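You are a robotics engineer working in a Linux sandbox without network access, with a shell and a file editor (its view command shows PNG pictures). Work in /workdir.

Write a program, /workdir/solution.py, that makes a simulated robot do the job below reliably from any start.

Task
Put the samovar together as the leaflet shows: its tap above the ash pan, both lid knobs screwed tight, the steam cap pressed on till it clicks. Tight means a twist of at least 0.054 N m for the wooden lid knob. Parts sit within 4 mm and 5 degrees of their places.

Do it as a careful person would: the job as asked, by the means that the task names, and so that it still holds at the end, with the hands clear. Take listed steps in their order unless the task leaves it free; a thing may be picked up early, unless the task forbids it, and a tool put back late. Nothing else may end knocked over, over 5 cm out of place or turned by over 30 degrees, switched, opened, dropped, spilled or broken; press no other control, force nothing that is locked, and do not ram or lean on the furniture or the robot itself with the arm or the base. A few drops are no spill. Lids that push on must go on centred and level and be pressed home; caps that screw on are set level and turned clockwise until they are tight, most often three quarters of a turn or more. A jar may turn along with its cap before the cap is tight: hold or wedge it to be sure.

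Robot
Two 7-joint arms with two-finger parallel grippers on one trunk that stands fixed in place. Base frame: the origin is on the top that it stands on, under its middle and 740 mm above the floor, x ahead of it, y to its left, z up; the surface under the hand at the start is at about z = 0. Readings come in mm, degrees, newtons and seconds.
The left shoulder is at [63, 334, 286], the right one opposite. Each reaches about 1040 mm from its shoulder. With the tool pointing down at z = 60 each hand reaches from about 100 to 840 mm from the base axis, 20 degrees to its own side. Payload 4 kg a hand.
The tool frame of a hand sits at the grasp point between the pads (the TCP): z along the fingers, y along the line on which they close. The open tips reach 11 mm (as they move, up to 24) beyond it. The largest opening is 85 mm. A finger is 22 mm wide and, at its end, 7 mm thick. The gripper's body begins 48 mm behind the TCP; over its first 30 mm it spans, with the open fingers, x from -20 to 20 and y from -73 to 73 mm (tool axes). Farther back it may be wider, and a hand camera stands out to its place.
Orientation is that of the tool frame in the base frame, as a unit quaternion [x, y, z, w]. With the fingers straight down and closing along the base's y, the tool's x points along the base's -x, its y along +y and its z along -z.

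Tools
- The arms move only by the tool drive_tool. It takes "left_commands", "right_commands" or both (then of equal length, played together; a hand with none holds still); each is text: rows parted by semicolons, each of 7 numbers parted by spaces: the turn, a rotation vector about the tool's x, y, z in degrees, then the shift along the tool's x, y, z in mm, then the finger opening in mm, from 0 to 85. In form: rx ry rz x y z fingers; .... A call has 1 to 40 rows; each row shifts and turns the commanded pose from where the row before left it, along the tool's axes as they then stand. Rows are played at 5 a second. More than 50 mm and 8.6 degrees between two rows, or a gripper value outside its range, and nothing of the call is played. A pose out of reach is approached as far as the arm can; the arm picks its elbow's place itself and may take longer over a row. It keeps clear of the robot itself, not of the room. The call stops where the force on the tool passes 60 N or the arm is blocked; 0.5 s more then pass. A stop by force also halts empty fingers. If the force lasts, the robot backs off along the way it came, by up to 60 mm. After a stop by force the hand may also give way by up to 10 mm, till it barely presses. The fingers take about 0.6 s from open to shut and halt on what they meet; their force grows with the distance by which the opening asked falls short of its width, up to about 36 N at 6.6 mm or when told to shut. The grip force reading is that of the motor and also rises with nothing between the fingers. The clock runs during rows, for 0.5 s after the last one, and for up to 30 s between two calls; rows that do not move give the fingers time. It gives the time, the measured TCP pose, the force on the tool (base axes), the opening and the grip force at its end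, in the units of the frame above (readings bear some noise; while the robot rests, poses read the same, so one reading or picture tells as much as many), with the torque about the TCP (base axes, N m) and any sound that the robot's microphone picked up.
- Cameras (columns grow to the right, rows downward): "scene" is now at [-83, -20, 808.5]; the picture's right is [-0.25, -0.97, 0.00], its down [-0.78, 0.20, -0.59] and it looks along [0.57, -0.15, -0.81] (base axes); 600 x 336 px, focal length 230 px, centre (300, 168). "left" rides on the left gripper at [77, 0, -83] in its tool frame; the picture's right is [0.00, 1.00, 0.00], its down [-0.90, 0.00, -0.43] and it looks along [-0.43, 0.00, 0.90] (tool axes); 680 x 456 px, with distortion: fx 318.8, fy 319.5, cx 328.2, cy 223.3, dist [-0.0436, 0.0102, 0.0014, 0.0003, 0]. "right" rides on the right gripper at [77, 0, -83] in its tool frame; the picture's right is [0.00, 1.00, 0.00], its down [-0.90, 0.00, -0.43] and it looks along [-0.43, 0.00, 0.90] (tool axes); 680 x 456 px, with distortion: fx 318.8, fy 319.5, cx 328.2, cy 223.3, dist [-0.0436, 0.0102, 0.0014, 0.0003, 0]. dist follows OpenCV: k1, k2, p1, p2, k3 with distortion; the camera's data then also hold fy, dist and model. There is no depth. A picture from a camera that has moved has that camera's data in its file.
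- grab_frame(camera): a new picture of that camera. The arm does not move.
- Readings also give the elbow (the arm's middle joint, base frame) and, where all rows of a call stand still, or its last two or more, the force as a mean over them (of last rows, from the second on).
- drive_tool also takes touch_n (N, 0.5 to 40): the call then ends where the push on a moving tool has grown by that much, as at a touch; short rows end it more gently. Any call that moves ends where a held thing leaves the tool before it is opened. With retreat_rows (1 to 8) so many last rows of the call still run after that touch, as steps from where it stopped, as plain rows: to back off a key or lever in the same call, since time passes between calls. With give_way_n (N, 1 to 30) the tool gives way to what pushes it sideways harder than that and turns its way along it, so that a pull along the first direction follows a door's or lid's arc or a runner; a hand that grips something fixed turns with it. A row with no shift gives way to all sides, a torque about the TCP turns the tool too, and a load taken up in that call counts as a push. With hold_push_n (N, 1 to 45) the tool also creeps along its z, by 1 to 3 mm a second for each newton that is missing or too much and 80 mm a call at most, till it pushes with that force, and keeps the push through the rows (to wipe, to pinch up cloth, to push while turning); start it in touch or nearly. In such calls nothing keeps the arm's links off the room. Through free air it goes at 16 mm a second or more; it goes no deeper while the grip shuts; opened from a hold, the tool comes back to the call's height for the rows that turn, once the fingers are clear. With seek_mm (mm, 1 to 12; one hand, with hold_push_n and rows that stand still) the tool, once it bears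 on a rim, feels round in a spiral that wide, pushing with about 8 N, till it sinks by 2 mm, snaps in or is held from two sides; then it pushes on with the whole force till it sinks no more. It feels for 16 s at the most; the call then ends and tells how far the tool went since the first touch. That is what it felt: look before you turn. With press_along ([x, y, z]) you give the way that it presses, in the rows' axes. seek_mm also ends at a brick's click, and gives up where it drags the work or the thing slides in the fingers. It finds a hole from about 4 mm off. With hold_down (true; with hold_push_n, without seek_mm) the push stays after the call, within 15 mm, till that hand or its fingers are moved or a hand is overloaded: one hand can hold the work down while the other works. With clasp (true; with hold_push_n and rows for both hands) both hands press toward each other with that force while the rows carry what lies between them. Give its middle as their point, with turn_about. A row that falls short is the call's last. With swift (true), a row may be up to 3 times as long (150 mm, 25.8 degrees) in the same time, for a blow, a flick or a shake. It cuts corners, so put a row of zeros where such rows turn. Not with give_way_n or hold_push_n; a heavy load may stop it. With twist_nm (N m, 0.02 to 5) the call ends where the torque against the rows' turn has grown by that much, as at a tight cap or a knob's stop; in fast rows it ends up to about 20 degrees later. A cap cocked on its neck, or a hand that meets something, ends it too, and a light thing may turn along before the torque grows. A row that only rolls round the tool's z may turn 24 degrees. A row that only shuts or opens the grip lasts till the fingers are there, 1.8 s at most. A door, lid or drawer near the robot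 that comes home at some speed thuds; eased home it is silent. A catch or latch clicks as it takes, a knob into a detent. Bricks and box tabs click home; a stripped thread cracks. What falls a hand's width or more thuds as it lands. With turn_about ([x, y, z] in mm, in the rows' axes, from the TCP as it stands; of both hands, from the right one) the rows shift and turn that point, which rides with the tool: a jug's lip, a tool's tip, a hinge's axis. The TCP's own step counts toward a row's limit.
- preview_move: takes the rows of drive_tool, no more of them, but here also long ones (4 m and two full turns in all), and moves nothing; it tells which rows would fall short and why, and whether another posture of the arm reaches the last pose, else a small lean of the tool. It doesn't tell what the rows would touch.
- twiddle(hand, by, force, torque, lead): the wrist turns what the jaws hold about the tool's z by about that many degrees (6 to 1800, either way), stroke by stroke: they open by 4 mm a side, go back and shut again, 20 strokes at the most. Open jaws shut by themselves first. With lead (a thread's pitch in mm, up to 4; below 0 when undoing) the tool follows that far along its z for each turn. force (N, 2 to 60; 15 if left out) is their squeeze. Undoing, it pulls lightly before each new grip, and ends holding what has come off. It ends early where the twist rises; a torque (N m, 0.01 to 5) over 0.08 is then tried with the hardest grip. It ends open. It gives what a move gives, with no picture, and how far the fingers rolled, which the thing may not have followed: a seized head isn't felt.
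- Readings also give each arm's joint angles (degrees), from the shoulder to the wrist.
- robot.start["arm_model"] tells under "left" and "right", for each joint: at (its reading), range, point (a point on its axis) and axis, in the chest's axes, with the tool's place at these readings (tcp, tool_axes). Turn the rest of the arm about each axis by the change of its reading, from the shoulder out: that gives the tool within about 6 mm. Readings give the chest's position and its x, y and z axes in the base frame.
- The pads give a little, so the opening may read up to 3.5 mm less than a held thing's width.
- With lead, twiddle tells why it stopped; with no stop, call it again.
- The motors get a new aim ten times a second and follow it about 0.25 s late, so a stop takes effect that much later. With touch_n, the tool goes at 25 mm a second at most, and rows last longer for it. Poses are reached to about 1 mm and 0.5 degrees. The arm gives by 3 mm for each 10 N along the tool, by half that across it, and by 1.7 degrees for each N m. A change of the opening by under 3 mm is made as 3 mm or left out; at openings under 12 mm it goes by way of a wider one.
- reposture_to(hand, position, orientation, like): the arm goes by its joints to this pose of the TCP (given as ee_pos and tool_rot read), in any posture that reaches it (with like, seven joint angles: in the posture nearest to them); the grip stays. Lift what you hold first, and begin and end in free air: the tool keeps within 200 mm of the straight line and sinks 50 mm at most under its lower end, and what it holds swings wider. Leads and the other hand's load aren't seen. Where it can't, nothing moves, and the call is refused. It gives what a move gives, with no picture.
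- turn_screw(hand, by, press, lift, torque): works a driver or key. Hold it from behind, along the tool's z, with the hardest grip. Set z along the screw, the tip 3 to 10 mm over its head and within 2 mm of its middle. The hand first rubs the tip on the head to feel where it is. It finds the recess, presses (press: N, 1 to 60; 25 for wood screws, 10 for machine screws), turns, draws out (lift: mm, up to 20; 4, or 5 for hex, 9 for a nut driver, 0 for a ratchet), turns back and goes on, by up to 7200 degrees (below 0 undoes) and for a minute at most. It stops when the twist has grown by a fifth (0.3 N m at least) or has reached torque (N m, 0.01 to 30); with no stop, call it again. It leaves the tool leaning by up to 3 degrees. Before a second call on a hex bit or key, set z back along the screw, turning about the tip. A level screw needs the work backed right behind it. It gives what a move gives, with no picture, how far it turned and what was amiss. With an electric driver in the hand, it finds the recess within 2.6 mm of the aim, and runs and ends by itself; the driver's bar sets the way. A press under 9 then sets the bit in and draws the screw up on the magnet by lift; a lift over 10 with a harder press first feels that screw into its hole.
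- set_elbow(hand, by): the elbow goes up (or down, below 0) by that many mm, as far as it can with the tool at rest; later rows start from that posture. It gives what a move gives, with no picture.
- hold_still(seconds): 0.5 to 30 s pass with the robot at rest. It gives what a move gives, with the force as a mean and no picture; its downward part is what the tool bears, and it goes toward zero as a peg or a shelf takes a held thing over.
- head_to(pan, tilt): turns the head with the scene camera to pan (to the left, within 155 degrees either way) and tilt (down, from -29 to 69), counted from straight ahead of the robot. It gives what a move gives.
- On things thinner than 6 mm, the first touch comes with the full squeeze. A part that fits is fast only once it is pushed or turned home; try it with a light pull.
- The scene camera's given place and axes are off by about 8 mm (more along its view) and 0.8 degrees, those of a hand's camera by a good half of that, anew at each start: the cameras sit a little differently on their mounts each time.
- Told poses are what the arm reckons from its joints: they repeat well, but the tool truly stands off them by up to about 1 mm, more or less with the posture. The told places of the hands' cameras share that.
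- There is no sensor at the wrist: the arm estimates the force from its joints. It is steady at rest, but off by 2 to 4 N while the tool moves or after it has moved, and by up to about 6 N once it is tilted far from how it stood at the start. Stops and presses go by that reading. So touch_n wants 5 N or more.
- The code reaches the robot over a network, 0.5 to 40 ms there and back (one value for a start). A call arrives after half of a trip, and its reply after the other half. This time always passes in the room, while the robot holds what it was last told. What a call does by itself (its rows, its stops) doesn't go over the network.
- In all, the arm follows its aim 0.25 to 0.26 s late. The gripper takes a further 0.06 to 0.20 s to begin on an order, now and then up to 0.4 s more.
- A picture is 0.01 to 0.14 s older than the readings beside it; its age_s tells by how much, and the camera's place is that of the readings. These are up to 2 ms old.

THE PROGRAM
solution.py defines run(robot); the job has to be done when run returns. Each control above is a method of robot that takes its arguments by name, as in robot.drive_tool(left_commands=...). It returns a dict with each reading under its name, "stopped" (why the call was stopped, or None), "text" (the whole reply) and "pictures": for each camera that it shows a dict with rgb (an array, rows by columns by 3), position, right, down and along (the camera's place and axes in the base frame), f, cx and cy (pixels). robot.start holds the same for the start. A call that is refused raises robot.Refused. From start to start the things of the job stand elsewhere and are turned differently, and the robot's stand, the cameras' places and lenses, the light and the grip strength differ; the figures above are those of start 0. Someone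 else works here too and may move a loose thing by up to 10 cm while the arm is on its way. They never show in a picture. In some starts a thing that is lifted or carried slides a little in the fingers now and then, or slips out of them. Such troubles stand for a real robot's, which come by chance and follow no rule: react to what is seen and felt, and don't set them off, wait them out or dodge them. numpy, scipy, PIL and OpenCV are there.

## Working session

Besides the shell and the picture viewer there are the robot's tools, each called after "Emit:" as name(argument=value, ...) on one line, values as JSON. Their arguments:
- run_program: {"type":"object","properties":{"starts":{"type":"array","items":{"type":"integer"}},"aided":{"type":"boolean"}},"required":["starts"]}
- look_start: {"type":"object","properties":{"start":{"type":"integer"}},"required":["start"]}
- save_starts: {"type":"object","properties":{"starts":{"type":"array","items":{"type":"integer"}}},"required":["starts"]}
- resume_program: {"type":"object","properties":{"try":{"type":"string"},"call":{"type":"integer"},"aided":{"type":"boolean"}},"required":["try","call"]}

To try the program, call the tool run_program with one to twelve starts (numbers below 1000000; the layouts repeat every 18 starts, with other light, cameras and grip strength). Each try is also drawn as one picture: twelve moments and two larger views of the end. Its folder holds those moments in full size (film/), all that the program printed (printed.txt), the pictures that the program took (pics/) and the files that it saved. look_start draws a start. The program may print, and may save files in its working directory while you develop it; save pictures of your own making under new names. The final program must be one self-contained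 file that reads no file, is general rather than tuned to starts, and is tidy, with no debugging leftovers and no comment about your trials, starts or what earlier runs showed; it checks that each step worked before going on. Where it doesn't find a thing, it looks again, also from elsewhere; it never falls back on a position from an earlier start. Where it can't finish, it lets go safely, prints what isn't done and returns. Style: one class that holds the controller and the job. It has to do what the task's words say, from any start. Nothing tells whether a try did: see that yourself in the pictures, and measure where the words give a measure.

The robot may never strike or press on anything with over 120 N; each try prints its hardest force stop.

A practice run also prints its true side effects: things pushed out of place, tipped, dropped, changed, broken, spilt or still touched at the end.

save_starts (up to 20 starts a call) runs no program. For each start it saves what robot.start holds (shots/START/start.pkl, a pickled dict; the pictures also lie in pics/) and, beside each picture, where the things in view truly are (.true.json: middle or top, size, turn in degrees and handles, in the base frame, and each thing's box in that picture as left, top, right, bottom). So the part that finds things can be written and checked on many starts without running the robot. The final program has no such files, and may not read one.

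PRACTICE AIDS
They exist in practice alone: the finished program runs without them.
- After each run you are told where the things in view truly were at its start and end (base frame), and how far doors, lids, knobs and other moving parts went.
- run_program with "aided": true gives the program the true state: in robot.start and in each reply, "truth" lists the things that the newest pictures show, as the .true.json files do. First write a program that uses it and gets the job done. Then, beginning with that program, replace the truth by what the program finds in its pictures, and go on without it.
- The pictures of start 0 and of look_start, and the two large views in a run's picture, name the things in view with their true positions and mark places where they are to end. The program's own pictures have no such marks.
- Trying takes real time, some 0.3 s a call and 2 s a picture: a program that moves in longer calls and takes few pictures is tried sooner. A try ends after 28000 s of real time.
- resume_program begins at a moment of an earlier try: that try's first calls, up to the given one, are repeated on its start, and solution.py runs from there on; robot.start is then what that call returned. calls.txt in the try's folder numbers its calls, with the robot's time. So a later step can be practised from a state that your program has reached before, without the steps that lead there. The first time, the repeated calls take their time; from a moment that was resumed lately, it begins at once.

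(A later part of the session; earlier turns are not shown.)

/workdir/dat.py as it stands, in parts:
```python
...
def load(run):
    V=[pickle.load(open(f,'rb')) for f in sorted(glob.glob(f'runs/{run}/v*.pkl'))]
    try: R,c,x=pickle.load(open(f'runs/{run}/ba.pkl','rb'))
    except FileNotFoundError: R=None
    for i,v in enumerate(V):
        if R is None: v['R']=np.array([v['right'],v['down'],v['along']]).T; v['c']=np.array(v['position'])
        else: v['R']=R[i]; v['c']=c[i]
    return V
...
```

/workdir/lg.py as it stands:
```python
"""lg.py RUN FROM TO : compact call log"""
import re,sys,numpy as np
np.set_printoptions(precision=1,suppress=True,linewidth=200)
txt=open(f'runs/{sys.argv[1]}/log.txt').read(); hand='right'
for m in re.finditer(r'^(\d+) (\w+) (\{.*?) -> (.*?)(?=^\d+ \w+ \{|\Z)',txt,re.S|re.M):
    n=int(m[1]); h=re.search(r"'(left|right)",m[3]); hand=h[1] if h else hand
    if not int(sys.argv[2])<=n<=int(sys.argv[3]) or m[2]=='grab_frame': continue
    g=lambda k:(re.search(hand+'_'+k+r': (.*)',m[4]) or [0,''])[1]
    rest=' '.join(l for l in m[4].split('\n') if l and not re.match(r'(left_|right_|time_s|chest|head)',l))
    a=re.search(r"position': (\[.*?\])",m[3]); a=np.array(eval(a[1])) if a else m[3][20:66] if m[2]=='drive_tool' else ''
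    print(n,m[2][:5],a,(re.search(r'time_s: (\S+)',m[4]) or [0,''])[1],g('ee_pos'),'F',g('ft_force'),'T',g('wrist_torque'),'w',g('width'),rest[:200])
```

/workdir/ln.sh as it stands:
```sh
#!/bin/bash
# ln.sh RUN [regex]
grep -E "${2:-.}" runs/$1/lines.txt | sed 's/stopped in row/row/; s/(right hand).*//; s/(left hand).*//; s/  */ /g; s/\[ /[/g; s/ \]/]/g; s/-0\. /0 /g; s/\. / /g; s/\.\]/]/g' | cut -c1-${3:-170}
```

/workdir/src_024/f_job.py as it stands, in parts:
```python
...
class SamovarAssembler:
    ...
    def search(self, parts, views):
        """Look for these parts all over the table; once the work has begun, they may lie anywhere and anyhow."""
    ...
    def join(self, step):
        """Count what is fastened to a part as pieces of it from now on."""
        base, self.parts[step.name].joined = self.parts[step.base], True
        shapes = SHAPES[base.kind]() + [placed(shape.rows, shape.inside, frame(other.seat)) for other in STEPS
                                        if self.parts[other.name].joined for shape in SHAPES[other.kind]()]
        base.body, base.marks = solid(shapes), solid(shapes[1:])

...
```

```bash
cd /workdir && ./ln.sh 024_start155 . 170 | sed -n '/PLAN grate/,/PLAN boiler/p' | grep -v ' load' | head -20; ./ln.sh 024_start155 . 170 | sed -n '/PLAN lid/,/PLAN steam/p' | grep -v ' load' | head -20;  ./ln.sh 024_start155 . 170 | sed -n '/PLAN teapot lid/,/REVIEW/p' | head -60
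```

```text
73 PLAN grate t143 right gc 0.0 turn 180 spin 108 cost 9.4
76 take grate 0.72/335 [0.1 0.2 -0.1] y-0.1 t0.0 err [0.1 -0.8 -0.1] t0
80 grip w14.0 F 34.3 0.71 [1.2 0.7 0.2] err [0.4 -0.8 -0.2] t0
82 EVENT reposture_to [] stopped 
83 SETBACK grate it slipped out of the fingers
93 search 4 t172 missing [] [('grate', [617.0, -457.0, 8.0])]
100 examine grate was 0 now 0 0.77/652 tilt 0 floor 8.0 err [-0.3 -0.5 0] t0
100 PLAN grate t187 right gc 0.0 turn 180 spin 36 cost 9.7
103 take grate 0.75/335 [0.2 0 -0.2] y0.1 t0.0 err [-0.1 -0.5 -0.2] t0
107 grip w14.0 F 33.8 0.70 [0.4 0.2 0.3] err [-1 -1.2 -0.2] t0
115 bring foot 0.67/897 [-1.2 -0.1 -0.2] y-0.0 t0.0 err [-0.7 0 -0.2] 0.4 t0
116 lag [-0.1 0.4 0.2]
120 in grate pecks 1 [0.1 -0.2 -0.6] F [1.0, -1.0, 1.2]
124 confirm grate 0.76/258 [0 0.1 -0.2] y0.1 t0.2 err [0.3 -0.9 0.3] t0
124 PLAN boiler t216 right gc 0.0 turn 0 spin 0 cost 9.1
212 PLAN lid t339 right gc 0.0 turn 0 spin 0 cost 10.9
217 take lid 0.74/419 [0.5 0.1 -0.1] y-0.2 t0.0 err [-0.2 -0.4 -0.1] 0.0 t0
221 grip w50.0 F 33.4 0.75 [1 0.1 0.5] err [0.5 -0.1 0.1] -0.0 t0
224 SETBACK lid it slipped out of the fingers
235 search 4 t377 missing [] [('lid', [434.0, 15.0, 8.0])]
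242 examine lid was 0 now 0 0.72/754 tilt 0 floor 8.0 err [-0.8 0 0] 0.4 t0
242 PLAN lid t391 right gc 0.0 turn 0 spin 0 cost 15.4
248 take lid 0.73/415 [0.6 -0.1 -0.1] y0.1 t0.0 err [-0.2 -0.2 -0.1] 0.5 t0
252 grip w50.0 F 33.2 0.73 [0.9 -0.1 0.1] err [-0.7 0.2 -0.1] 0.4 t0
259 bring boiler 0.66/487 [-0.1 0.4 -0.1] y0.1 t0.0 err [0.2 -0.2 0.2] -0.3 t0
260 lag [0.4 0.5 -0.6]
264 in lid pecks 1 [-0.1 0.6 -0.4] F [0.4, -0.6, 2.4]
268 confirm lid 0.69/260 [0.4 -0.3 -0.5] y-0.1 t0.2 err [0 -0.1 -0.2] -0.1 t0
268 PLAN steam cap t434 right gc 0.0 turn 240 spin 90 cost 15.4
588 PLAN teapot lid t1145 right gc 0.0 turn 210 spin 90 cost 9.4
592 take teapot lid 0.83/108 [0.4 0 0] y0.1 t0.0 err [-0.3 -0.6 0] t0
596 grip w14.0 F 33.5 0.77 [1.6 0.3 0.1] err [0.6 -0.2 -0] t0
601 load teapot lid 0.45/0.77/75 w13.6 [0.1 0 8.5] [-0.1 15.7 -0] err [-4.3 0 0.1] t2 lag [0 0 0.3]
603 load teapot lid 0.46/0.77/76 w13.6 [0 0 8.5] [0.1 13.1 0] err [-3.6 -0.7 0.5] t2 lag [-0.4 0.4 -0.1]
603 bring strainer 0.58/197 [0.8 0.4 0.1] y-0.7 t0.0 err [0.8 0.1 -0.1] t0
604 lag [0.3 -0.4 -0.6]
605 load teapot lid 0.47/0.77/75 w13.6 [0 0 8.7] [0 14.6 0] err [-4.5 -0.5 -0] t2 lag [0.3 -0.4 -0.6]
608 load teapot lid 0.44/0.77/62 w13.6 [0.3 0 8.3] [-0.1 20.1 -0] cerr [-4.5 -0.1 -1.5] t7/0 stop lag [-0.3 -0.2 -0]
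610 load teapot lid 0.37/0.77/75 w13.6 [0.4 0 8.3] [0 20.3 -0] cerr [-5.6 -0.3 -1.9] t7/0 lag [-0.2 0 0]
613 load teapot lid 0.39/0.77/64 w13.6 [0.4 0 8.2] [0 20.4 -0] cerr [-5.3 -0.5 -2.1] t9/0 stop lag [-0.5 0.2 -0]
615 load teapot lid 0.34/0.77/76 w13.6 [0.4 0 8.6] [-0.1 21.7 -0] cerr [-5.2 -0.5 -1.9] t9/0 lag [-0.6 0.2 -0]
618 load teapot lid 0.40/0.77/62 w13.6 [0.5 -0.1 8.3] [0.1 20.8 0] cerr [-5.2 -0.5 -2.1] t9/0 stop lag [-0.3 0.5 -0]
620 load teapot lid 0.34/0.77/76 w13.6 [0.5 -0.1 8.1] [0.2 22.4 0] cerr [-5.1 0.3 -1.1] t9/0 lag [-0.4 0.7 0.2]
623 load teapot lid 0.30/0.77/70 w13.6 [0.3 0 8.3] [-0.1 7.3 -0] cerr [-5.3 0.3 -1.9] t9/0 stop lag [-0.4 -0.6 -0]
625 load teapot lid 0.33/0.77/77 w13.6 [0.4 0 8.2] [0 21.8 -0] cerr [-4.6 -0.3 -1.8] t9/0 lag [0.1 -0.1 -0.1]
628 load teapot lid 0.43/0.77/61 w13.6 [0.3 0.1 8.5] [-0.1 20 -0] cerr [-5.4 0.3 -1.8] t9/0 stop lag [0 -0.7 0]
630 load teapot lid 0.37/0.77/76 w13.6 [0.5 -0.1 8.2] [0.2 20.8 0] cerr [-5.5 -0.6 -1.6] t9/0 lag [0.1 0.2 -0.3]
633 load teapot lid 0.37/0.77/62 w13.6 [0.4 -0.1 8.3] [0.1 20.6 0] cerr [-5.2 0.2 -1.7] t11/0 stop lag [-0.3 0.1 -0]
635 load teapot lid 0.34/0.77/76 w13.6 [0.5 0 8.2] [0.1 20.9 -0] cerr [-5.1 0.1 -1.4] t11/0 lag [-0.4 0.2 -0.5]
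638 load teapot lid 0.40/0.77/63 w13.6 [0.6 0 7.6] [0 19.5 -0] cerr [-5.2 -0.3 -1.6] t11/0 stop lag [-0.2 -0.3 -0]
640 load teapot lid 0.26/0.77/82 w13.6 [0.3 0 8.6] [0.1 28 0] cerr [-5.2 0.5 -2.2] t11/0 lag [-0.2 -0.1 0.3]
643 load teapot lid 0.36/0.77/62 w13.6 [0.4 0 8.2] [0.1 20.5 0] cerr [-5.2 -0.2 -1.9] t11/0 stop lag [-0.4 -0.2 -0]
645 load teapot lid 0.23/0.77/85 w13.6 [0.3 0 8.4] [0 27.5 0] cerr [-5 -0.2 -2.1] t11/0 lag [-0.6 -0.2 0.2]
648 load teapot lid 0.46/0.77/61 w13.6 [0.6 -0.1 7.9] [0.1 20.9 0] cerr [-5.2 0.1 -1.6] t10/0 stop lag [-0.6 -0.2 -0]
650 load teapot lid 0.39/0.77/74 w13.6 [0.5 0.1 7.9] [-0.1 20.6 -0] cerr [-5.3 -0.1 -2] t10/0 lag [-0.5 0 -0.9]
653 load teapot lid 0.46/0.77/63 w13.6 [0.5 0 7.8] [0 17.8 -0] cerr [-5.1 -0.5 -1.9] t10/0 stop lag [-0.7 -0.3 -0]
655 load teapot lid 0.33/0.77/77 w13.6 [0.4 0 8.6] [0 23.4 0] cerr [-5.2 -0.6 -1.6] t10/0 lag [-0.6 -0.2 -0.3]
658 load teapot lid 0.38/0.77/64 w13.6 [0.2 0 8.2] [0.1 22.7 -0] cerr [-5 -0.5 -1.7] t10/0 stop lag [-0.4 0.2 -0]
660 load teapot lid 0.40/0.77/74 w13.6 [0.4 -0.1 8.1] [0.2 20.4 -0] cerr [-5 -0.7 -1.5] t10/0 lag [-0.4 0.4 0.6]
663 load teapot lid 0.42/0.77/61 w13.6 [0.5 0 7.8] [0 21 -0] cerr [-5.8 0 -1.4] t10/0 stop lag [-0.1 -0.4 -0]
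665 load teapot lid 0.36/0.77/73 w13.6 [0.5 -0.1 8.3] [0.1 20.9 0] cerr [-5 -0.2 -1.7] t10/0 lag [0.1 -0.2 -0.2]
668 load teapot lid 0.52/0.77/59 w13.6 [0.3 -0.1 8.4] [0.1 19.7 0] cerr [-5.4 -0.1 -2] t9/0 stop lag [-0.5 -0.4 -0]
669 SETBACK teapot lid it does not go in
675 load teapot lid 0.44/0.77/76 w13.6 [0.2 0 8.6] [-0.1 20.7 0] cerr [-4.2 -2.6 -2.1] t8/0 lag [0.2 0.1 -0.2]
681 down teapot lid tilt 0 err [-6 -4.5 -0] t0
681 PLAN teapot lid t1236 right gc 0.0 turn 30 spin 120 cost 9.5
684 take teapot lid 0.82/113 [5.7 3.9 0] y0.1 t0.2 err [-0.3 -0.6 0] t0
684 SETBACK teapot lid it stands a little differently than was thought
686 PLAN teapot lid t1242 right gc 0.0 turn 30 spin 150 cost 9.6
689 take teapot lid 0.82/104 [0 0.1 0] y0.1 t0.2 err [-0.3 -0.5 0] t0
693 grip w14.0 F 33.9 0.71 [1.1 -0.1 -0.6] err [-0.5 0.3 -0] t0
698 load teapot lid 0.69/0.71/87 w14.0 [-0.1 0.3 -0] [-0.5 0.4 0] err [0.2 0.2 -0.6] t0 lag [0.2 0 0]
700 load teapot lid 0.64/0.71/87 w14.0 [0 0.2 0] [-0.4 0.1 0] err [-0.1 0.4 0.3] t0 lag [-0.1 -0.3 0.1]
700 bring strainer 0.71/191 [2.4 0.3 -0] y-0.0 t0.0 err [0.3 -0.7 -0.2] t0
701 lag [-0.2 0.3 -0.5]
702 load teapot lid 0.62/0.71/87 w14.0 [-0.1 0.2 0] [-0.4 0.3 0] err [0.4 1.1 -0.1] t0 lag [-0.2 0.3 -0.5]
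705 load teapot lid 0.54/0.71/63 w14.0 [0.1 0.2 -0.2] [-0.2 -0.1 0] err [0.3 1.3 0.1] t0 stop lag [-0.2 0.4 -0]
705 in teapot lid pecks 1 [0.1 -0.1 1] F [0.6, 0.1, 2.7]
709 confirm teapot lid 0.70/84 [-0.2 -1.4 -0.1] y-0.1 t0.4 err [0.1 -1.1 -1] t0
722 review boiler 0.58/599 [-0.3 -0.3 0.5] y-0.2 t0.3 err [-0.1 -0.4 0.9] -0.6 t0
722 review foot 0.70/276 [-0.4 0.2 0] y0.4 t0.0 err [-0.1 -0.1 0] 0.3 t0
722 review boiler 0.56/594 [0.4 0.3 0.1] y-0.8 t0.0 err [0 0.1 0.4] -0.8 t0
722 review tap plug 0.68/91 [-0.2 0 0] y-0.9 t0.0 err [-0.4 -1.4 0] -0.0 t0
722 review lid 0.62/337 [0.1 0.3 0] y0.4 t0.0 err [-0.9 -0.3 0.3] -0.3 t0
722 REVIEW t1288 boiler -9.1/-8 tap plug -7.3/-7 lid -12.6/-12 teapot -0.7/0
```

```bash
cd /workdir && cat src/c_vision.py src/c_wsearch.py
```

```text
# ---------------------------------------------------------------- pictures

# How freely a pose is fitted, in mm along and degrees about x, y and z.
MOUNT_LEEWAY = np.array([4, 4, 5, 0.6, 0.6, 0.6])
STANDING = np.array([5, 5, 1, 0, 0, 5])
ON_ITS_LEVEL = np.array([5, 5, 0.3, 0, 0, 5])
ASKEW = np.array([4, 4, 3, 8, 8, 5])
SEATED = np.array([3, 3, 1, 1.5, 1.5, 4])
LOOSELY_SEATED = np.array([3, 3, 3, 4.5, 4.5, 4])
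SLIDING = np.array([0.5, 0.3, 2, 1, 3, 0.7])
FINE = (2, 1.5, 1, 1, 0.8)
FIXED_POINT = 128


def make_view(picture, mount=np.eye(4)):
    """A picture with its lens, its camera's pose and its smoothed colours, with more contrast in the dark."""
    told = np.eye(4)
    u, _, vt = np.linalg.svd(np.array([picture['right'], picture['down'], picture['along']]).T)
    told[:3, :3], told[:3, 3] = u @ vt, picture['position']
    rgb = np.ascontiguousarray(picture['rgb'])
    lab = cv2.cvtColor(cv2.GaussianBlur(rgb.astype(np.float32) / 255, (0, 0), 0.8), cv2.COLOR_RGB2Lab)
    dark = np.exp(-lab[..., :1] / 20)
    lab = np.dstack([lab[..., :1] + 30 * (1 - dark), lab[..., 1:] * (1.5 + 2.25 * dark)]) * FIXED_POINT
    return Record(rgb=rgb, lab=lab.astype(np.int16), told=told, pose=told @ mount, screens=[], free=None,
                  focal=np.array([picture['f'], picture.get('fy', picture['f'])]),
                  centre=np.array([picture['cx'], picture['cy']]), size=np.array(rgb.shape[1::-1]),
                  dist=np.array(picture.get('dist', np.zeros(5)), float))


def project(view, points):
    local = (points - view.pose[:3, 3]) @ view.pose[:3, :3]
    depth = np.maximum(local[..., 2], 1e-3)
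    x, y = np.clip(local[..., 0] / depth, -2, 2), np.clip(local[..., 1] / depth, -2, 2)
    k1, k2, p1, p2, _ = view.dist
    r2 = x * x + y * y
    grow = 1 + r2 * (k1 + k2 * r2)
    bent = [x * grow + 2 * p1 * x * y + p2 * (r2 + 2 * x * x), y * grow + 2 * p2 * x * y + p1 * (r2 + 2 * y * y)]
    return np.stack(bent, -1) * view.focal + view.centre


def in_picture(view, pixels, margin=4):
    return ((pixels > margin) & (pixels < view.size - 1 - margin)).all(-1)


def sample(image, pixels):
    grid = pixels.astype(np.float32).reshape(len(pixels), -1, 2)
    values = cv2.remap(image, grid, None, cv2.INTER_LINEAR, borderMode=cv2.BORDER_REPLICATE)
    return values.reshape(pixels.shape[:-1] + image.shape[2:]) / np.float32(FIXED_POINT)


def shown_edges(view, body, pose, others=()):
    """Indices and weights of the body's edge samples that the view shows, about 3 pixels apart."""
    rows, eye = body.rows, view.pose[:3, 3]
    sight = carry(inverse(pose), eye) - rows[:, :3]
    first, second = (sight * rows[:, 6:9]).sum(1) > 0, (sight * rows[:, 9:12]).sum(1) > 0
    weight = np.where(first != second, 1.0, rows[:, 12] * first) * ~body.seam
    index = np.flatnonzero(weight)
    pixels = project(view, carry(pose, rows[index, :3]))
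    index = index[in_picture(view, pixels)]
    clear = carry(pose, rows[index, :3] + 1.3 * unit(rows[index, 6:9] + rows[index, 9:12]))
    for other, place in [*view.screens, (body, pose), *others]:
        if len(index):
            keep = ~blocked(other, place, clear, eye)
            index, clear = index[keep], clear[keep]
    index = index[np.argsort(-weight[index], kind='stable')]
    cells = (project(view, carry(pose, rows[index, :3])) // 2.5).astype(int) @ [1, 1000]
    index = index[np.unique(cells, return_index=True)[1]]
    return index, weight[index]


def edge_pixels(view, rows, pose):
    """Edge samples as points in the room, as pixels, and as normals in the picture."""
    turn = np.swapaxes(pose[..., :3, :3], -1, -2)
    points = rows[:, :3] @ turn + pose[..., None, :3, 3]
    pixels = project(view, points)
    tangent = unit(project(view, points + 0.1 * rows[:, 3:6] @ turn) - pixels)
    return points, pixels, tangent[..., ::-1] * [1, -1]


def edge_strength(view, pixels, normals):
    """How strongly the picture changes across, rather than along, the given edges."""
    across, along = (np.linalg.norm(sample(view.lab, pixels + way) - sample(view.lab, pixels - way), axis=-1) / 2
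                     for way in (normals, normals[..., ::-1] * [1, -1]))
    return np.maximum(across - along, 0)


def match_edges(view, pixels, normals, scale):
    """For each edge sample, the offset along its normal to the likeliest edge in the picture, and its worth."""
    offsets = np.arange(-np.ceil(2.5 * scale + 1), np.ceil(2.5 * scale + 1) + 0.1, 0.5)
    strength = edge_strength(view, pixels[:, None] + offsets[:, None] * normals[:, None], normals[:, None])
    left, middle, right = strength[:, :-2], strength[:, 1:-1], strength[:, 2:]
    worth = middle ** 2 / (middle ** 2 + 9) * ((middle >= left) & (middle > right))
    best = (worth * middle ** 0.3 * np.exp(-0.5 * (offsets[1:-1] / (1.3 * scale)) ** 2)).argmax(1)
    at = np.arange(len(best)), best
    fine = 0.25 * (left[at] - right[at]) / np.minimum(left[at] - 2 * middle[at] + right[at], -1e-6)
    return offsets[1:-1][best] + np.clip(fine, -0.25, 0.25), worth[at]


def sweep_edges(view, pixels, normals, weight, reach):
    """Like match_edges, but for the one shift of all samples together that puts most of them on edges."""
    line = np.linspace(-reach, reach, 25)
    shifts, stride = np.stack(np.meshgrid(line, line), -1).reshape(-1, 2), len(pixels) // 120 + 1
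    strength = edge_strength(view, pixels[::stride] + shifts[:, None], normals[::stride])
    scores = strength / (strength + 5) @ weight[::stride] / weight[::stride].sum()
    return normals @ shifts[scores.argmax()], np.full(len(pixels), scores.max() - np.median(scores))


def pixel_slopes(view, points, normals):
    """How far each point's pixel moves along its normal for a millimetre along each base axis."""
    pixels = project(view, points)
    return np.stack([((project(view, points + step) - pixels) * normals).sum(1) for step in np.eye(3) * 0.1], 1) * 10


def track(body, pose, leeway, pivot=None):
    """A body whose pose may be fitted; the leeway is in mm and degrees along and about the pivot's axes."""
    return Record(body=body, first=pose, pose=pose, leeway=np.maximum(leeway, 1e-3), change=np.zeros(6),
                  pivot=frame(pose[:3, 3]) if pivot is None else pivot, score=0.0, seen=0.0)


def fit(tracks, views, others=(), scales=(4, 3, 2, 1.5, 1, 1, 0.8), mount=None):
    """Move the tracks, and the camera's mount if one is given, until their edges lie on those in the views."""
    count = 6 * len(tracks) + 6
    stiffness = np.concatenate([t.leeway for t in tracks] + [MOUNT_LEEWAY if mount else np.full(6, 1e-3)]) ** -2.0
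    shown = {}
    for turn, scale in enumerate(scales):
        change = np.concatenate([t.change for t in tracks] + [mount.change if mount else np.zeros(6)])
        normal, pull = np.diag(stiffness), -stiffness * change
        for number, thing in enumerate(tracks):
            slots = np.r_[6 * number:6 * number + 6, count - 6:count]
            around = [*others, *[(t.body, t.pose) for t in tracks if t is not thing]]
            found = thing.seen = 0.0
            for place, view in enumerate(views):
                if turn % 3 == 0:
                    shown[number, place] = shown_edges(view, thing.body, thing.pose, around)
                index, weight = shown[number, place]
                if len(index) < 8:
                    continue
                points, pixels, normals = edge_pixels(view, thing.body.rows[index], thing.pose)
                if scale > 3:
                    offsets, worth = sweep_edges(view, pixels, normals, weight, scale)
                else:
                    offsets, worth = match_edges(view, pixels, normals, scale)
                slopes = pixel_slopes(view, points, normals)
                rates = np.c_[rates_about(thing.pivot, points, slopes), -rates_about(view.pose, points, slopes)]
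                found += (weight * worth * np.exp(-0.5 * (offsets / 1.2) ** 2)).sum()
                thing.seen += weight.sum()
                doubt = 1 + (offsets / scale) ** 2 if scale <= 3 else 1 + 4 * np.mean(offsets ** 2) / scale ** 2
                weight = weight * worth / (doubt ** 2 * min(scale, 1.5) ** 2 * (2 + weight.sum() / 100))
                normal[np.ix_(slots, slots)] += rates.T @ (rates * weight[:, None])
                pull[slots] += rates.T @ (weight * offsets)
            thing.score = found / max(thing.seen, 8)
        change = (change + np.linalg.solve(normal, pull)).reshape(-1, 6)
        for thing, own in zip(tracks, change):
            thing.change = own
            thing.pose = thing.pivot @ frame(own[:3], own[3:]) @ inverse(thing.pivot) @ thing.first
        if mount:
            mount.change = change[-1]
            for view in views:
                view.pose = view.told @ frame(mount.change[:3], mount.change[3:])
    return tracks[0]


def rates_about(pivot, points, slopes):
    """How far the pixels move for a shift along, and a turn about, each of the pivot's axes."""
    turning = np.radians(np.cross(points - pivot[:3, 3], slopes))
    return np.c_[slopes @ pivot[:3, :3], turning @ pivot[:3, :3]]


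def likeliest(views, body, pose, spans, others=(), pivot=None):
    """The pose that puts most of the body's edges on edges in the views; spans give (reach, step) for each freedom."""
    lines = [step * np.arange(-(reach // step), reach // step + 1) for reach, step in
             (spans.get(freedom, (0, 1)) for freedom in ('x', 'y', 'z', 'roll', 'pitch', 'yaw'))]
    changes = np.stack(np.meshgrid(*lines), -1).reshape(-1, 6)
    moves, pivot = np.tile(np.eye(4), (len(changes), 1, 1)), frame(pose[:3, 3]) if pivot is None else pivot
    moves[:, :3, 3], moves[:, :3, :3] = changes[:, :3], Rotation.from_rotvec(changes[:, 3:], degrees=True).as_matrix()
    poses, total = pivot @ moves @ inverse(pivot) @ pose, -1e-6 * np.abs(changes).sum(1)
    for view in views:
        index, weight = shown_edges(view, body, pose, others)
        if len(index) >= 8:
            stride = len(index) // 150 + 1
            strength = edge_strength(view, *edge_pixels(view, body.rows[index[::stride]], poses)[1:])
            total += strength ** 2 / (strength ** 2 + 9) @ weight[::stride] * stride
    return poses[total.argmax()]


def facing(views, kind, pose):
    """The pose turned so that a round part's marks lie where the views show them."""
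    return likeliest(views, marks_of(kind), pose, dict(yaw=(180, 1.5)), pivot=pose) if marks_of(kind) else pose


def recess_contrast(view, foot):
    """How much darker the foot's front looks just within the jambs than on them; None if the view does not show it."""
    patches = carry(foot, np.stack(np.meshgrid([-0.7, 0, 0.7], [-42], [32, 35, 38, 41]), -1).reshape(-1, 3)
                    + np.array([-34.5, -27.8, 27.8, 34.5])[:, None, None] * [1, 0, 0])
    eye, pixels = view.pose[:3, 3], project(view, patches)
    if (unit(patches[2, 4] - eye) @ foot[:3, 1] < 0.35 or not in_picture(view, pixels).all()
            or any(blocked(*screen, patches[:, 4], eye).any() for screen in view.screens)):
        return None
    light = np.log(sample(view.rgb, pixels).mean((1, 2)) * FIXED_POINT + 12)
    return min(light[0] - light[1], light[3] - light[2])


# ---------------------------------------------------------------- searching the table

LEAFLET_HEIGHT = 280
YAWS = {'foot': range(0, 90, 5), 'ash pan': range(0, 360, 10), 'boiler': range(0, 360, 8), 'teapot': range(0, 360, 8),
        'tap plug': range(0, 180, 20)}


@lru_cache(maxsize=None)
def outline_of(kind, rest):
    """Samples of the level edges that a part shows from above, as rows of point and tangent."""
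    body, pose = body_of(kind), resting(kind, rest)
    above = make_view(dict(rgb=np.zeros((400, 400, 3), np.uint8), right=(1, 0, 0), down=(0, -1, 0), along=(0, 0, -1),
                           position=(0, 0, 900), f=900, cx=200, cy=200))
    index, weight = shown_edges(above, body, pose)
    rows = placed(body.rows[np.sort(index[weight == 1])], None, pose).rows
    rows = rows[np.abs(rows[:, 5]) < 0.5, :6]
    return rows[np.unique(np.linspace(0, len(rows) - 1, 70).astype(int))]


def free_pixels(view):
    """A mask of the pixels that the robot's hand leaves free."""
    mask = np.full(view.size[::-1], FIXED_POINT, np.uint8)
    for body, pose in view.screens:
        points = carry(pose, body.skin[::3])
        for pixel in project(view, points[carry(inverse(view.pose), points)[:, 2] > 25]):
            cv2.circle(mask, (int(pixel[0]), int(pixel[1])), 13, 0, -1)
    return mask


def area_under(views):
    """The lowest and highest corner of the part of the table that the views look down on."""
    eyes = np.array([view.pose[:2, 3] for view in views])
    return np.array([eyes.min(0) - 330, eyes.max(0) + 330])


def level_edges(views, area, height):
    """A level plane in 2 mm cells: how well (in per cent) the views show an edge there in each of 8 directions."""
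    count = ((area[1] - area[0]) // 2).astype(int)
    sums = np.zeros((3, *count[::-1]), np.float32)
    for view in views:
        below = view.pose[:2, 3] - area[0]
        low, high = (np.clip((below + side * 330) // 2, 0, count).astype(int) for side in (-1, 1))
        if (high - low).min() < 3:
            continue
        lines = [area[0, i] + 2.0 * np.arange(low[i], high[i]) for i in (0, 1)]
        grid = np.stack(np.meshgrid(*lines, [height]), -1)[:, :, 0].astype(np.float32)
        pixels = project(view, grid)
        nearness = np.maximum(1 - ((grid[..., :2] - area[0] - below) ** 2).sum(-1) / 330 ** 2, 0)
        weight = sample(view.free, pixels) * in_picture(view, pixels) * nearness
        lab = sample(view.lab, pixels)
        dx, dy = cv2.Sobel(lab, -1, 1, 0, scale=1 / 8), cv2.Sobel(lab, -1, 0, 1, scale=1 / 8)
        xx, xy, yy = (np.einsum('ijk,ijk->ij', a, b) for a, b in ((dx, dx), (dx, dy), (dy, dy)))
        sums[:, low[1]:high[1], low[0]:high[0]] += [(yy - xx) * weight / (xx + yy + 30),
                                                    -2 * xy * weight / (xx + yy + 30), weight]
    even, odd = sums[:2] / (sums[2] + 0.6)
    return [(100 * np.maximum(np.cos(angle) * even + np.sin(angle) * odd, -0.3)).astype(np.int8)
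            for angle in np.arange(8, dtype=np.float32) * np.pi / 4]


def outline_map(level, kind, floor, rest=STANDS):
    """For each cell, how well the kind's outline matches the levels when it rests there, and at which yaw."""
    outline = outline_of(kind, rest)
    heights = np.round((outline[:, 2] + floor) / 4) * 4
    depth, width = level(heights[0])[0].shape
    best, best_yaw = np.zeros((2, depth, width), np.int16)
    rim = 64
    for yaw in YAWS.get(kind, [0]) if rest == STANDS else range(0, 360, min(10, int(310 / np.ptp(outline[:, 0])))):
        rows = carry(upright((0, 0, 0), yaw), outline.reshape(-1, 2, 3))
        places = np.round(rows[:, 0, :2] / 2).astype(int) + rim
        ways = np.round(np.arctan2(rows[:, 1, 1], rows[:, 1, 0]) * 8 / np.pi).astype(int) % 8
        match = np.zeros((depth, width), np.int16)
        for (x, y), way, height in zip(places, ways, heights):
            match[rim:-rim, rim:-rim] += level(height)[way][y:y + depth - 2 * rim, x:x + width - 2 * rim]
        best_yaw[match > best] = yaw
        best = np.maximum(best, match)
    return best / np.float32(100 * len(heights)), best_yaw


def peaks(score, yaw, area, floor, count):
    """Upright poses at the highest peaks of a map."""
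    score = score.copy()
    for _ in range(count):
        row, column = np.unravel_index(score.argmax(), score.shape)
        yield upright((*(area[0] + 2 * np.array([column, row])), floor), yaw[row, column]), score[row, column]
        cv2.circle(score, (int(column), int(row)), 9, -1, -1)


def settle(views, kind, rest, spot, others):
    """Fit a part to the views that rests near a spot and on its level."""
    lying = resting(kind, rest)
    for scales in ((3, 2, 1.5), (1.5, 1, 1)):
        found = fit([track(body_of(kind), spot @ lying, ON_ITS_LEVEL, spot)], views, others, scales)
        moved_to = found.pose @ inverse(lying)
        spot = upright((*moved_to[:2, 3], spot[2, 3]), yaw_of(moved_to))
        found.pose, spot = spot @ lying, facing(views, kind, spot)
    return found


def middle_of(part):
    """The spot on which a part rests."""
    return (part.pose @ inverse(resting(part.kind, rest_at(part.kind, part.pose))))[:2, 3]


def misses_at(part, pose):
    """How often the part was vainly sought at a place."""
    return sum(np.linalg.norm(pose[:2, 3] - decoy) < 12 for decoy in part.decoys)


def rough_place(views, kind):
    """Where a large round part stands, from views whose camera may be off by a centimetre."""
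    total, area, slack = 0, area_under(views), cv2.getStructuringElement(cv2.MORPH_ELLIPSE, (11, 11))
    for view in views:
        score, yaw = outline_map(lru_cache(maxsize=None)(partial(level_edges, [view], area)), kind, BOARD)
        total = total + cv2.GaussianBlur(cv2.dilate(score, slack), (0, 0), 2) ** 3
    return next(peaks(total, yaw, area, BOARD, 1))[0]


def feature_points(views):
    """Points in the room at which printed or patterned marks show in two views."""
    finder, found = cv2.SIFT_create(1200), []
    for view in views:
        marks, looks = finder.detectAndCompute(view.rgb, view.free)
        if len(marks) > 1:
            lens = np.array([[view.focal[0], 0, view.centre[0]], [0, view.focal[1], view.centre[1]], [0, 0, 1]])
            flat = cv2.undistortPoints(cv2.KeyPoint_convert(marks)[:, None], lens, view.dist)[:, 0]
            found.append((view.pose[:3, 3], unit(np.c_[flat, np.ones(len(flat))] @ view.pose[:3, :3].T), looks))
    points = [np.zeros((0, 3))]
    for (eye, rays, looks), (other_eye, other_rays, other_looks) in combinations(found, 2):
        pairs = np.array([(a.queryIdx, a.trainIdx) for a, b in cv2.BFMatcher().knnMatch(looks, other_looks, 2)
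                          if a.distance < 0.75 * b.distance], int).reshape(-1, 2)
        first, second = rays[pairs[:, 0]], other_rays[pairs[:, 1]]
        normal = np.cross(first, second)
        reach = (np.cross(other_eye - eye, second) * normal).sum(1) / np.maximum((normal ** 2).sum(1), 1e-9)
        sound = (np.abs(unit(normal) @ (other_eye - eye)) < 1.5) & (np.linalg.norm(normal, axis=1) > 0.08)
        points.append((eye + reach[:, None] * first)[sound & (reach > 120)])
    return np.vstack(points)


def leaflet_face(views):
    """Points all over the standing leaflet's face: the steep plane that bears the most marks."""
    points = feature_points(views)
    points = thinned(points[(points[:, 2] > 25) & (points[:, 2] < LEAFLET_HEIGHT)], 6)
    if len(points) < 30:
        return np.zeros((0, 3))
    a, b, c = points[np.random.default_rng(0).integers(len(points), size=(3, 400))]
    normals = unit(np.cross(b - a, c - a))
    near = np.abs(((points - a[:, None]) * normals[:, None]).sum(2)) < 4
    steep = np.linalg.norm(normals[:, :2], axis=1) > 0.6
    points = points[near[(near.sum(1) * steep).argmax()]]
    middle = points.mean(0)
    normal = np.linalg.svd(points - middle, full_matrices=False)[2][2]
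    across = unit(np.cross(UP, normal))
    slope = np.cross(normal, across)
    if len(points) < 30 or slope[2] < 0.6:
        return np.zeros((0, 3))
    left, right = np.percentile((points - middle) @ across, [2, 98])
    return np.array([middle + across * side + slope * (height - middle[2]) / slope[2]
                     for side in np.arange(left - 50, right + 60, 10) for height in range(0, LEAFLET_HEIGHT, 10)])
```

```bash
cd /workdir && cat off.py ed.py; sed -n 1,60p src/a_geom.py; python - <<'EOF'
import pickle
s=pickle.load(open('runs/024_start155/shots.pkl','rb'))
print([t for t in s[40]['truth']][:2])
EOF
```

```text
"""offline helpers: from off import *"""
import glob,json,pickle,time,re
for f in sorted(glob.glob('src/*.py')): exec(open(f).read())
STATE=''; exec(open('dev.py').read().split('class Spy')[0])
import dat
np.set_printoptions(precision=2,suppress=True,linewidth=200)
def mount_of(c): return frame(c[:3],c[3:])
def load_run(run,only=None):
    shots=pickle.load(open(f'runs/{run}/shots.pkl','rb'))
    files=sorted([f for f in glob.glob(f'runs/{run}/pics/*.png') if not f.split('/')[-1].startswith('000_') and 'scene' not in f],key=lambda f:int(f.split('/')[-1].split('_')[0]))[-len(shots):]
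    V={}
    for s,f in zip(shots,files):
        if only is not None and s['n'] not in only: continue
        p=json.load(open(f[:-4]+'.json')); p['position']=carry(s['tool'],CAMERA); p['rgb']=cv2.imread(f)[...,::-1]
        v=make_view(p,mount_of(s['mount'])); v.hand=s['hand']; v.tool=s['tool']; v.screens=[(hand_body(round(s['w'])),s['tool'])]; v.s=s; v.n=s['n']; V[s['n']]=v
    return V
def truths(*lists):
    out={}
    for l in lists:
        for t in l or []:
            k=TRUE.get(t['name'])
            if k=='knob': k='knob%d'%min([i for i in range(9) if 'knob%d'%i not in out or np.linalg.norm(out['knob%d'%i][:2,3]-t['centre'][:2])<5])
            if k: out[k]=true_pose(t)
    return out
def kind_of(k): return 'knob' if 'knob' in k else k
def overlay(v,items,focus=None,W=None,margin=12):
    """items: (body,pose) list; focus: index of the item to zoom on"""
    P=[]
    for i,(b,T) in enumerate(items):
        idx,w=shown_edges(v,b,T,[x for j,x in enumerate(items) if j!=i]); P.append((project(v,carry(T,b.rows[idx,:3])),w))
    lo,hi,k=np.zeros(2),v.size-1.,1
    if focus is not None and len(P[focus][0]): lo=P[focus][0].min(0)-margin; hi=P[focus][0].max(0)+margin
    if W: k=W/(hi-lo).max()
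    im=cv2.warpAffine(v.rgb[...,::-1].copy(),np.array([[-k,0,hi[0]*k],[0,-k,hi[1]*k]]),tuple(((hi-lo)*k).astype(int).tolist()),flags=cv2.INTER_CUBIC)
    for px,w in P:
        for p,ww in zip((hi-px)*k,w): cv2.circle(im,tuple(np.round(p*8).astype(int).tolist()),7,(255,0,255) if ww==1 else (255,255,0),-1,cv2.LINE_AA,3)
    cv2.putText(im,str(getattr(v,'n','')),(2,12),0,.45,(0,0,255)); return im
def show(ims,name='a',W=1400): cv2.imwrite(f'pics/{name}.png',dat.tile(ims,W))
STARTS=(0,2,5,6,8,10,11,16,21,23,35,41)
def survey_of(st):
    V=[];ts=[]
    for f in sorted(glob.glob(f'runs/008_start{st}/v*.pkl')):
        p=pickle.load(open(f,'rb')); ts+=p['truth']
        if 'p' in p:
            T=frame(p['p'],Rotation.from_quat(p['q']).as_rotvec(degrees=True)); p['position']=carry(T,CAMERA)
        v=make_view(p); v.hand=p['hand']; v.n=len(V)
        if 'p' in p: v.tool=T; v.screens=[(hand_body(85),T)]
        V.append(v)
    return V,truths(ts)
def sub(f,a,b,n=1):
    f={'G':'src/a_geom.py','M':'src/b_models.py','V':'src/c_vision.py','W':'src/c_wsearch.py','A':'src/d_arm.py','S':'src/e_steps.py','J':'src/f_job.py','D':'dev.py'}.get(f,f)
    s=open(f).read(); assert s.count(a)>=1,('missing',a); assert n==0 or s.count(a)==1,('many',a); open(f,'w').write(s.replace(a,b))
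def method(name,new,f='src/f_job.py'):
    """replace a whole method (or function) by name"""
    import re
    s=open(f).read(); m=re.search(r'^( *)def %s\(.*?\n(?=\n*(?:\1(?:def |# -|@)|def |class |# -|[A-Z_]+ = )|\Z)'%name,s,re.S|re.M); assert m,name
    open(f,'w').write(s[:m.start()]+new.lstrip('\n')+s[m.end():])
"""Assemble the samovar: find each part by its 3-D edge model, carry it, seat it, check it."""
import re
from collections import namedtuple
from contextlib import suppress
from functools import lru_cache, partial
from itertools import accumulate, combinations, islice, product
from types import SimpleNamespace as Record

import cv2
import numpy as np
from scipy.ndimage import binary_erosion
from scipy.spatial import cKDTree
from scipy.spatial.transform import Rotation

UP = np.array([0.0, 0.0, 1.0])


# ---------------------------------------------------------------- poses (4 x 4, mm and degrees)

def unit(v):
    return v / np.maximum(np.linalg.norm(v, axis=-1, keepdims=True), 1e-9)


def wrap(angle, period=360):
    return (angle + period / 2) % period - period / 2


def frame(at=(0, 0, 0), turn=(0, 0, 0)):
    """The pose at a point, turned by a rotation vector."""
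    pose = np.eye(4)
    pose[:3, :3] = Rotation.from_rotvec(np.radians(turn)).as_matrix()
    pose[:3, 3] = at
    return pose


def upright(at, yaw):
    return frame(at, (0, 0, yaw))


def inverse(pose):
    return np.linalg.inv(pose)


def carry(pose, points):
    return np.asarray(points, float) @ pose[:3, :3].T + pose[:3, 3]


def turn_of(pose):
    return Rotation.from_matrix(pose[:3, :3]).as_rotvec(degrees=True)


def yaw_of(pose):
    return np.degrees(np.arctan2(pose[1, 0] - pose[0, 1], pose[0, 0] + pose[1, 1]))


def tilt_of(pose):
    return np.degrees(np.arccos(np.clip(pose[2, 2], -1, 1)))


def moved(pose, shift=(0, 0, 0), turn=(0, 0, 0)):
[{'name': 'samovar foot', 'centre': [515.0, -187.0, 42.0], 'size': [124.0, 124.0, 84.0], 'yaw': 86.0, 'tilt': 0, 'foot_top_z': [0.0, 84.0]}, {'name': 'fire grate', 'centre': [514.0, -186.0, 76.0], 'size': [73.0, 73.0, 27.0], 'yaw': 122.0, 'tilt': 0, 'foot_top_z': [62.0, 89.0]}]
```

```bash
cd /workdir && python lg.py 024_start155 318 366 | cut -c1-250 | grep -v ' drive' | head -30; python lg.py 024_start155 358 364 | cut -c1-420
```

```text
326 twidd  515.9 [511.0, -235.0, 231.1] F [0.6, -0.7, 0.6] T [0.0, 0.22, 0.1] w 29.2 fingers rolled: 90.0 strokes: 2
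328 twidd  526.0 [510.1, -234.4, 236.4] F [-0.4, -0.6, -0.3] T [0.06, -0.04, -0.05] w 29.2 fingers rolled: 90.0 strokes: 2
330 twidd  536.4 [510.9, -233.2, 236.4] F [-0.7, -0.1, 0.0] T [-0.05, -0.2, 0.04] w 29.2 fingers rolled: 90.0 strokes: 2
332 twidd  546.7 [510.1, -235.0, 235.8] F [-0.4, -0.3, 1.2] T [-0.04, -0.09, 0.04] w 29.2 fingers rolled: 90.0 strokes: 2
334 twidd  556.8 [511.0, -234.0, 235.9] F [-0.1, -1.0, 0.6] T [0.15, 0.1, 0.06] w 29.2 fingers rolled: 90.0 strokes: 2
336 twidd  566.9 [510.9, -234.0, 234.8] F [0.2, -1.2, 0.7] T [0.1, 0.03, 0.09] w 29.2 fingers rolled: 90.0 strokes: 2
338 twidd  577.2 [511.4, -234.1, 236.6] F [-0.6, -0.2, 1.7] T [0.07, -0.05, -0.05] w 29.6 fingers rolled: 90.0 strokes: 2
340 twidd  587.6 [511.4, -234.2, 235.4] F [-0.1, 0.4, -0.2] T [-0.18, 0.1, -0.06] w 29.2 fingers rolled: 90.0 strokes: 2
342 twidd  597.7 [510.9, -234.3, 235.1] F [-0.4, -0.1, 0.1] T [-0.06, 0.02, 0.02] w 29.2 fingers rolled: 90.0 strokes: 2
344 twidd  607.8 [510.6, -233.9, 235.4] F [-0.8, -0.6, 0.3] T [-0.04, -0.11, 0.06] w 29.6 fingers rolled: 90.0 strokes: 2
346 twidd  618.2 [510.7, -234.3, 235.3] F [-1.3, 0.7, 1.0] T [-0.29, -0.22, 0.02] w 29.6 fingers rolled: 90.0 strokes: 2
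348 twidd  628.6 [509.9, -234.6, 234.6] F [0.3, 0.7, 1.3] T [-0.13, 0.15, 0.05] w 29.6 fingers rolled: 90.0 strokes: 2
350 twidd  639.0 [510.5, -234.9, 234.6] F [-0.9, -0.6, 1.1] T [-0.02, -0.19, -0.02] w 29.2 fingers rolled: 90.0 strokes: 2
352 twidd  649.4 [510.9, -234.2, 234.6] F [-0.4, -0.6, 1.5] T [0.01, -0.04, -0.03] w 29.6 fingers rolled: 90.0 strokes: 2
354 twidd  659.9 [510.6, -234.1, 234.4] F [0.6, 0.2, 1.2] T [-0.06, 0.13, -0.04] w 29.6 fingers rolled: 90.0 strokes: 2
356 twidd  670.4 [509.3, -234.0, 233.9] F [0.2, -0.1, 0.8] T [-0.08, 0.08, -0.04] w 29.6 fingers rolled: 90.0 strokes: 2
358 twidd  684.2 [510.7, -235.0, 232.9] F [-1.1, -0.3, 0.5] T [-0.04, -0.08, -0.03] w 29.6 fingers rolled: 2.0 strokes: 2 stopped: the twist at the wrist rose to the torque asked for
360 twidd  696.7 [510.5, -234.3, 233.6] F [0.5, 0.5, 1.4] T [-0.18, 0.08, -0.06] w 29.6 fingers rolled: 2.0 strokes: 2 stopped: the twist at the wrist rose to the torque asked for
365 repos [ 506.7 -236.7  353.4] 703.2 [507.4, -236.6, 353.6] F [-0.2, -0.8, -0.1] T [0.01, -0.02, -0.06] w 29.6 
366 repos [639.5  19.1  78.6] 706.3 [639.7, 19.5, 78.3] F [-1.0, -0.1, 2.4] T [-0.04, -0.2, 0.14] w 29.6 
358 twidd  684.2 [510.7, -235.0, 232.9] F [-1.1, -0.3, 0.5] T [-0.04, -0.08, -0.03] w 29.6 fingers rolled: 2.0 strokes: 2 stopped: the twist at the wrist rose to the torque asked for
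359 drive 0.392 -0.232 -6.460 -0.483 -0.573 -0.882 28.80 685.1 [511.2, -233.8, 234.1] F [0.5, -0.2, 0.3] T [-0.14, 0.16, -0.03] w 29.6 right joints allow a turn about the tool's z of: [170.0, -290.0]
360 twidd  696.7 [510.5, -234.3, 233.6] F [0.5, 0.5, 1.4] T [-0.18, 0.08, -0.06] w 29.6 fingers rolled: 2.0 strokes: 2 stopped: the twist at the wrist rose to the torque asked for
361 drive 0.108 -0.059 7.820 0.044 -0.066 -0.080 28.800; 698.4 [511.5, -234.2, 234.3] F [-0.1, -0.1, 0.4] T [-0.1, 0.03, -0.01] w 29.6 right joints allow a turn about the tool's z of: [130.0, -340.0]
362 drive 0.000 0.000 0.000 -0.000 -0.000 -7.500 28.800; 699.9 [510.5, -235.2, 264.2] F [-0.2, -0.6, -0.9] T [0.07, -0.02, -0.21] w 29.6 right joints allow a turn about the tool's z of: [120.0, -340.0]
363 drive 0.000 0.000 0.000 -0.448 -0.003 -13.751 28.800 701.0 [510.1, -235.3, 291.7] F [-0.9, 0.6, 0.9] T [-0.13, -0.08, -0.21] w 29.6 right joints allow a turn about the tool's z of: [120.0, -330.0]
```

```bash
cd /workdir && python - <<'EOF'
import glob,re,pickle,numpy as np
for run in sorted(glob.glob('runs/024*')+glob.glob('runs/018*')):
    L=open(run+'/lines.txt').read().split('\n'); sh=pickle.load(open(run+'/shots.pkl','rb'))
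    def yaws(n,after):
        for s in (sh if after else sh[::-1]):
            if (s['n']>n if after else s['n']<n):
                T={t['name']:t['yaw'] for t in s['truth']}
                if 'boiler lid' in T and 'samovar boiler' in T: return np.array([T['boiler lid'],T['samovar boiler']])
    ev=[]; out=[]
    txt=open(run+'/log.txt').read(); F=re.findall(r'grip_force: (\S+)',txt); F=max(map(float,F))
    for l in L:
        if 'EVENT twiddle' in l: ev.append(re.search(r'rolled: ([-\d.]+)',l)[1])
        if 'screwed' in l:
            n=int(l.split()[0]); k=int(l.split()[2]); out.append('%d str %s drag %s'%(k,ev,yaws(n,1)-yaws(n-2*k-1,0))); ev=[]
    if out: print(run[5:],'F%.0f'%F,' | '.join(out))
EOF
```

```text
018_start132 F30 17 str ['63.0', '2.0'] drag [-5. -2.] | 17 str ['63.0', '2.0'] drag [-6. -1.]
018_start134 F43 17 str ['63.0', '2.0'] drag [-3. -1.] | 17 str ['63.0', '2.0'] drag [-7. -4.]
018_start135 F24 17 str ['63.0', '2.0'] drag [-3. -3.] | 17 str ['63.0', '2.0'] drag [-3. -1.]
018_start136 F22 17 str ['63.0', '2.0'] drag [-3. -1.] | 17 str ['63.0', '2.0'] drag [-5. -2.]
018_start137 F32 17 str ['63.0', '2.0'] drag [-5. -2.] | 17 str ['63.0', '2.0'] drag [-6. -3.]
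018_start139 F27 17 str ['63.0', '3.0'] drag [-3. -2.] | 17 str ['63.0', '2.0'] drag [-8. -3.]
018_start140 F42 18 str ['2.0', '2.0'] drag [-3. -1.] | 17 str ['63.0', '2.0'] drag [-5. -2.]
018_start142 F24 18 str ['2.0', '2.0'] drag [-5. -1.] | 17 str ['63.0', '2.0'] drag [-6. -2.]
024_start150 F42 18 str ['2.0', '2.0'] drag [-3.  0.] | 17 str ['63.0', '2.0'] drag [-6. -4.]
024_start151 F24 17 str ['63.0', '2.0'] drag [-2.  0.] | 17 str ['63.0', '2.0'] drag [-6. -2.]
024_start154 F42 17 str ['63.0', '2.0'] drag [-4.  0.] | 17 str ['63.0', '2.0'] drag [-6. -3.]
024_start155 F35 18 str ['2.0', '2.0'] drag [-5. -3.] | 17 str ['73.0', '2.0'] drag [-6. -3.]
024_start156 F30 18 str ['2.0', '1.0'] drag [-1.  0.] | 17 str ['64.0', '2.0'] drag [-3. -2.]
024_start157 F32 17 str ['63.0', '2.0'] drag [-5. -1.] | 17 str ['64.0', '2.0'] drag [-9.  1.]
024_start158 F44 18 str ['2.0', '2.0'] drag [-7. -3.] | 18 str ['2.0', '2.0'] drag [-5.  0.]
024_start160 F42 17 str ['63.0', '2.0'] drag [-2.  1.] | 18 str ['2.0', '2.0'] drag [-7. -4.]
```

```bash
cd /workdir && python - <<'EOF'
import glob,pickle
for st in (152,167,153,156,142,138,150,151,158,160,135,136):
    run=[r for r in glob.glob('runs/0*_start%d'%st) if r[5:8] in('018','024')][0]
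    t=next(t for s in pickle.load(open(run+'/shots.pkl','rb')) for t in s['truth'] if t['name']=='samovar foot'); print(st,t['centre'],t['yaw'])
EOF
sed -n 60,75p src/a_geom.py; sed -n 110,140p fake.py
```

```text
152 [502.0, -192.0, 42.0] 99.0
167 [378.0, 84.0, 42.0] 56.0
153 [464.0, -176.0, 42.0] 68.0
156 [493.0, -167.0, 42.0] 80.0
142 [514.0, -176.0, 42.0] 109.0
138 [493.0, -167.0, 42.0] 80.0
150 [474.0, -153.0, 42.0] 97.0
151 [472.0, -209.0, 42.0] 88.0
158 [496.0, -201.0, 42.0] 83.0
160 [514.0, -176.0, 42.0] 109.0
135 [464.0, -176.0, 42.0] 68.0
136 [484.0, -212.0, 42.0] 90.0
def moved(pose, shift=(0, 0, 0), turn=(0, 0, 0)):
    """The pose shifted along, and turned in place about, the axes of the outer frame."""
    out = frame(turn=turn) @ pose
    out[:3, 3] = pose[:3, 3] + shift
    return out


def raised(pose, height):
    return moved(pose, UP * height)


def turned_by(pose, yaw):
    """The pose turned about its own z."""
    return pose @ upright((0, 0, 0), yaw)


    def twiddle(s,hand,by,**k):
        T=turned_by(s.T(hand),by); s.put(hand,T,None,7,'twiddle'); s.turned+=1
        w=min([w for w in W if w.kind=='knob'],key=lambda w:distance(w.pose,T)); w.pose[2,3]=max(w.pose[2,3]-.27,SEAT['left knob'])
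        if w.pose[2,3]==SEAT['left knob']:
            s.s['stopped']='tight'
            for o in W:
                if o.kind in ('boiler','lid'): shove(o,turned_by(o.pose,-1.1))
        return s.s
    def grab_frame(s,camera): return dict(pictures={camera:{}},text='',truth=[])
W0=[w for w in W if w.kind=='foot'][0]; SEAT={'foot':0}
for x in STEPS: SEAT[x.name]=SEAT[x.base]+x.seat[2]
os.makedirs('/tmp/fake',exist_ok=True); os.chdir('/tmp/fake'); t=time.time()
Dev.say=lambda s,*a: print(s.robot.n,*a) if sys.argv[2:3]==['loud'] or a[0] in ('SETBACK','end') and sys.argv[2:3]!=['quiet'] else 0
F=Fake(); run(F); print(st,'sim %.0f'%F.s['time_s'],{k:round(v) for k,v in F.cost.items()},'cpu %.0f'%(time.time()-t))
```

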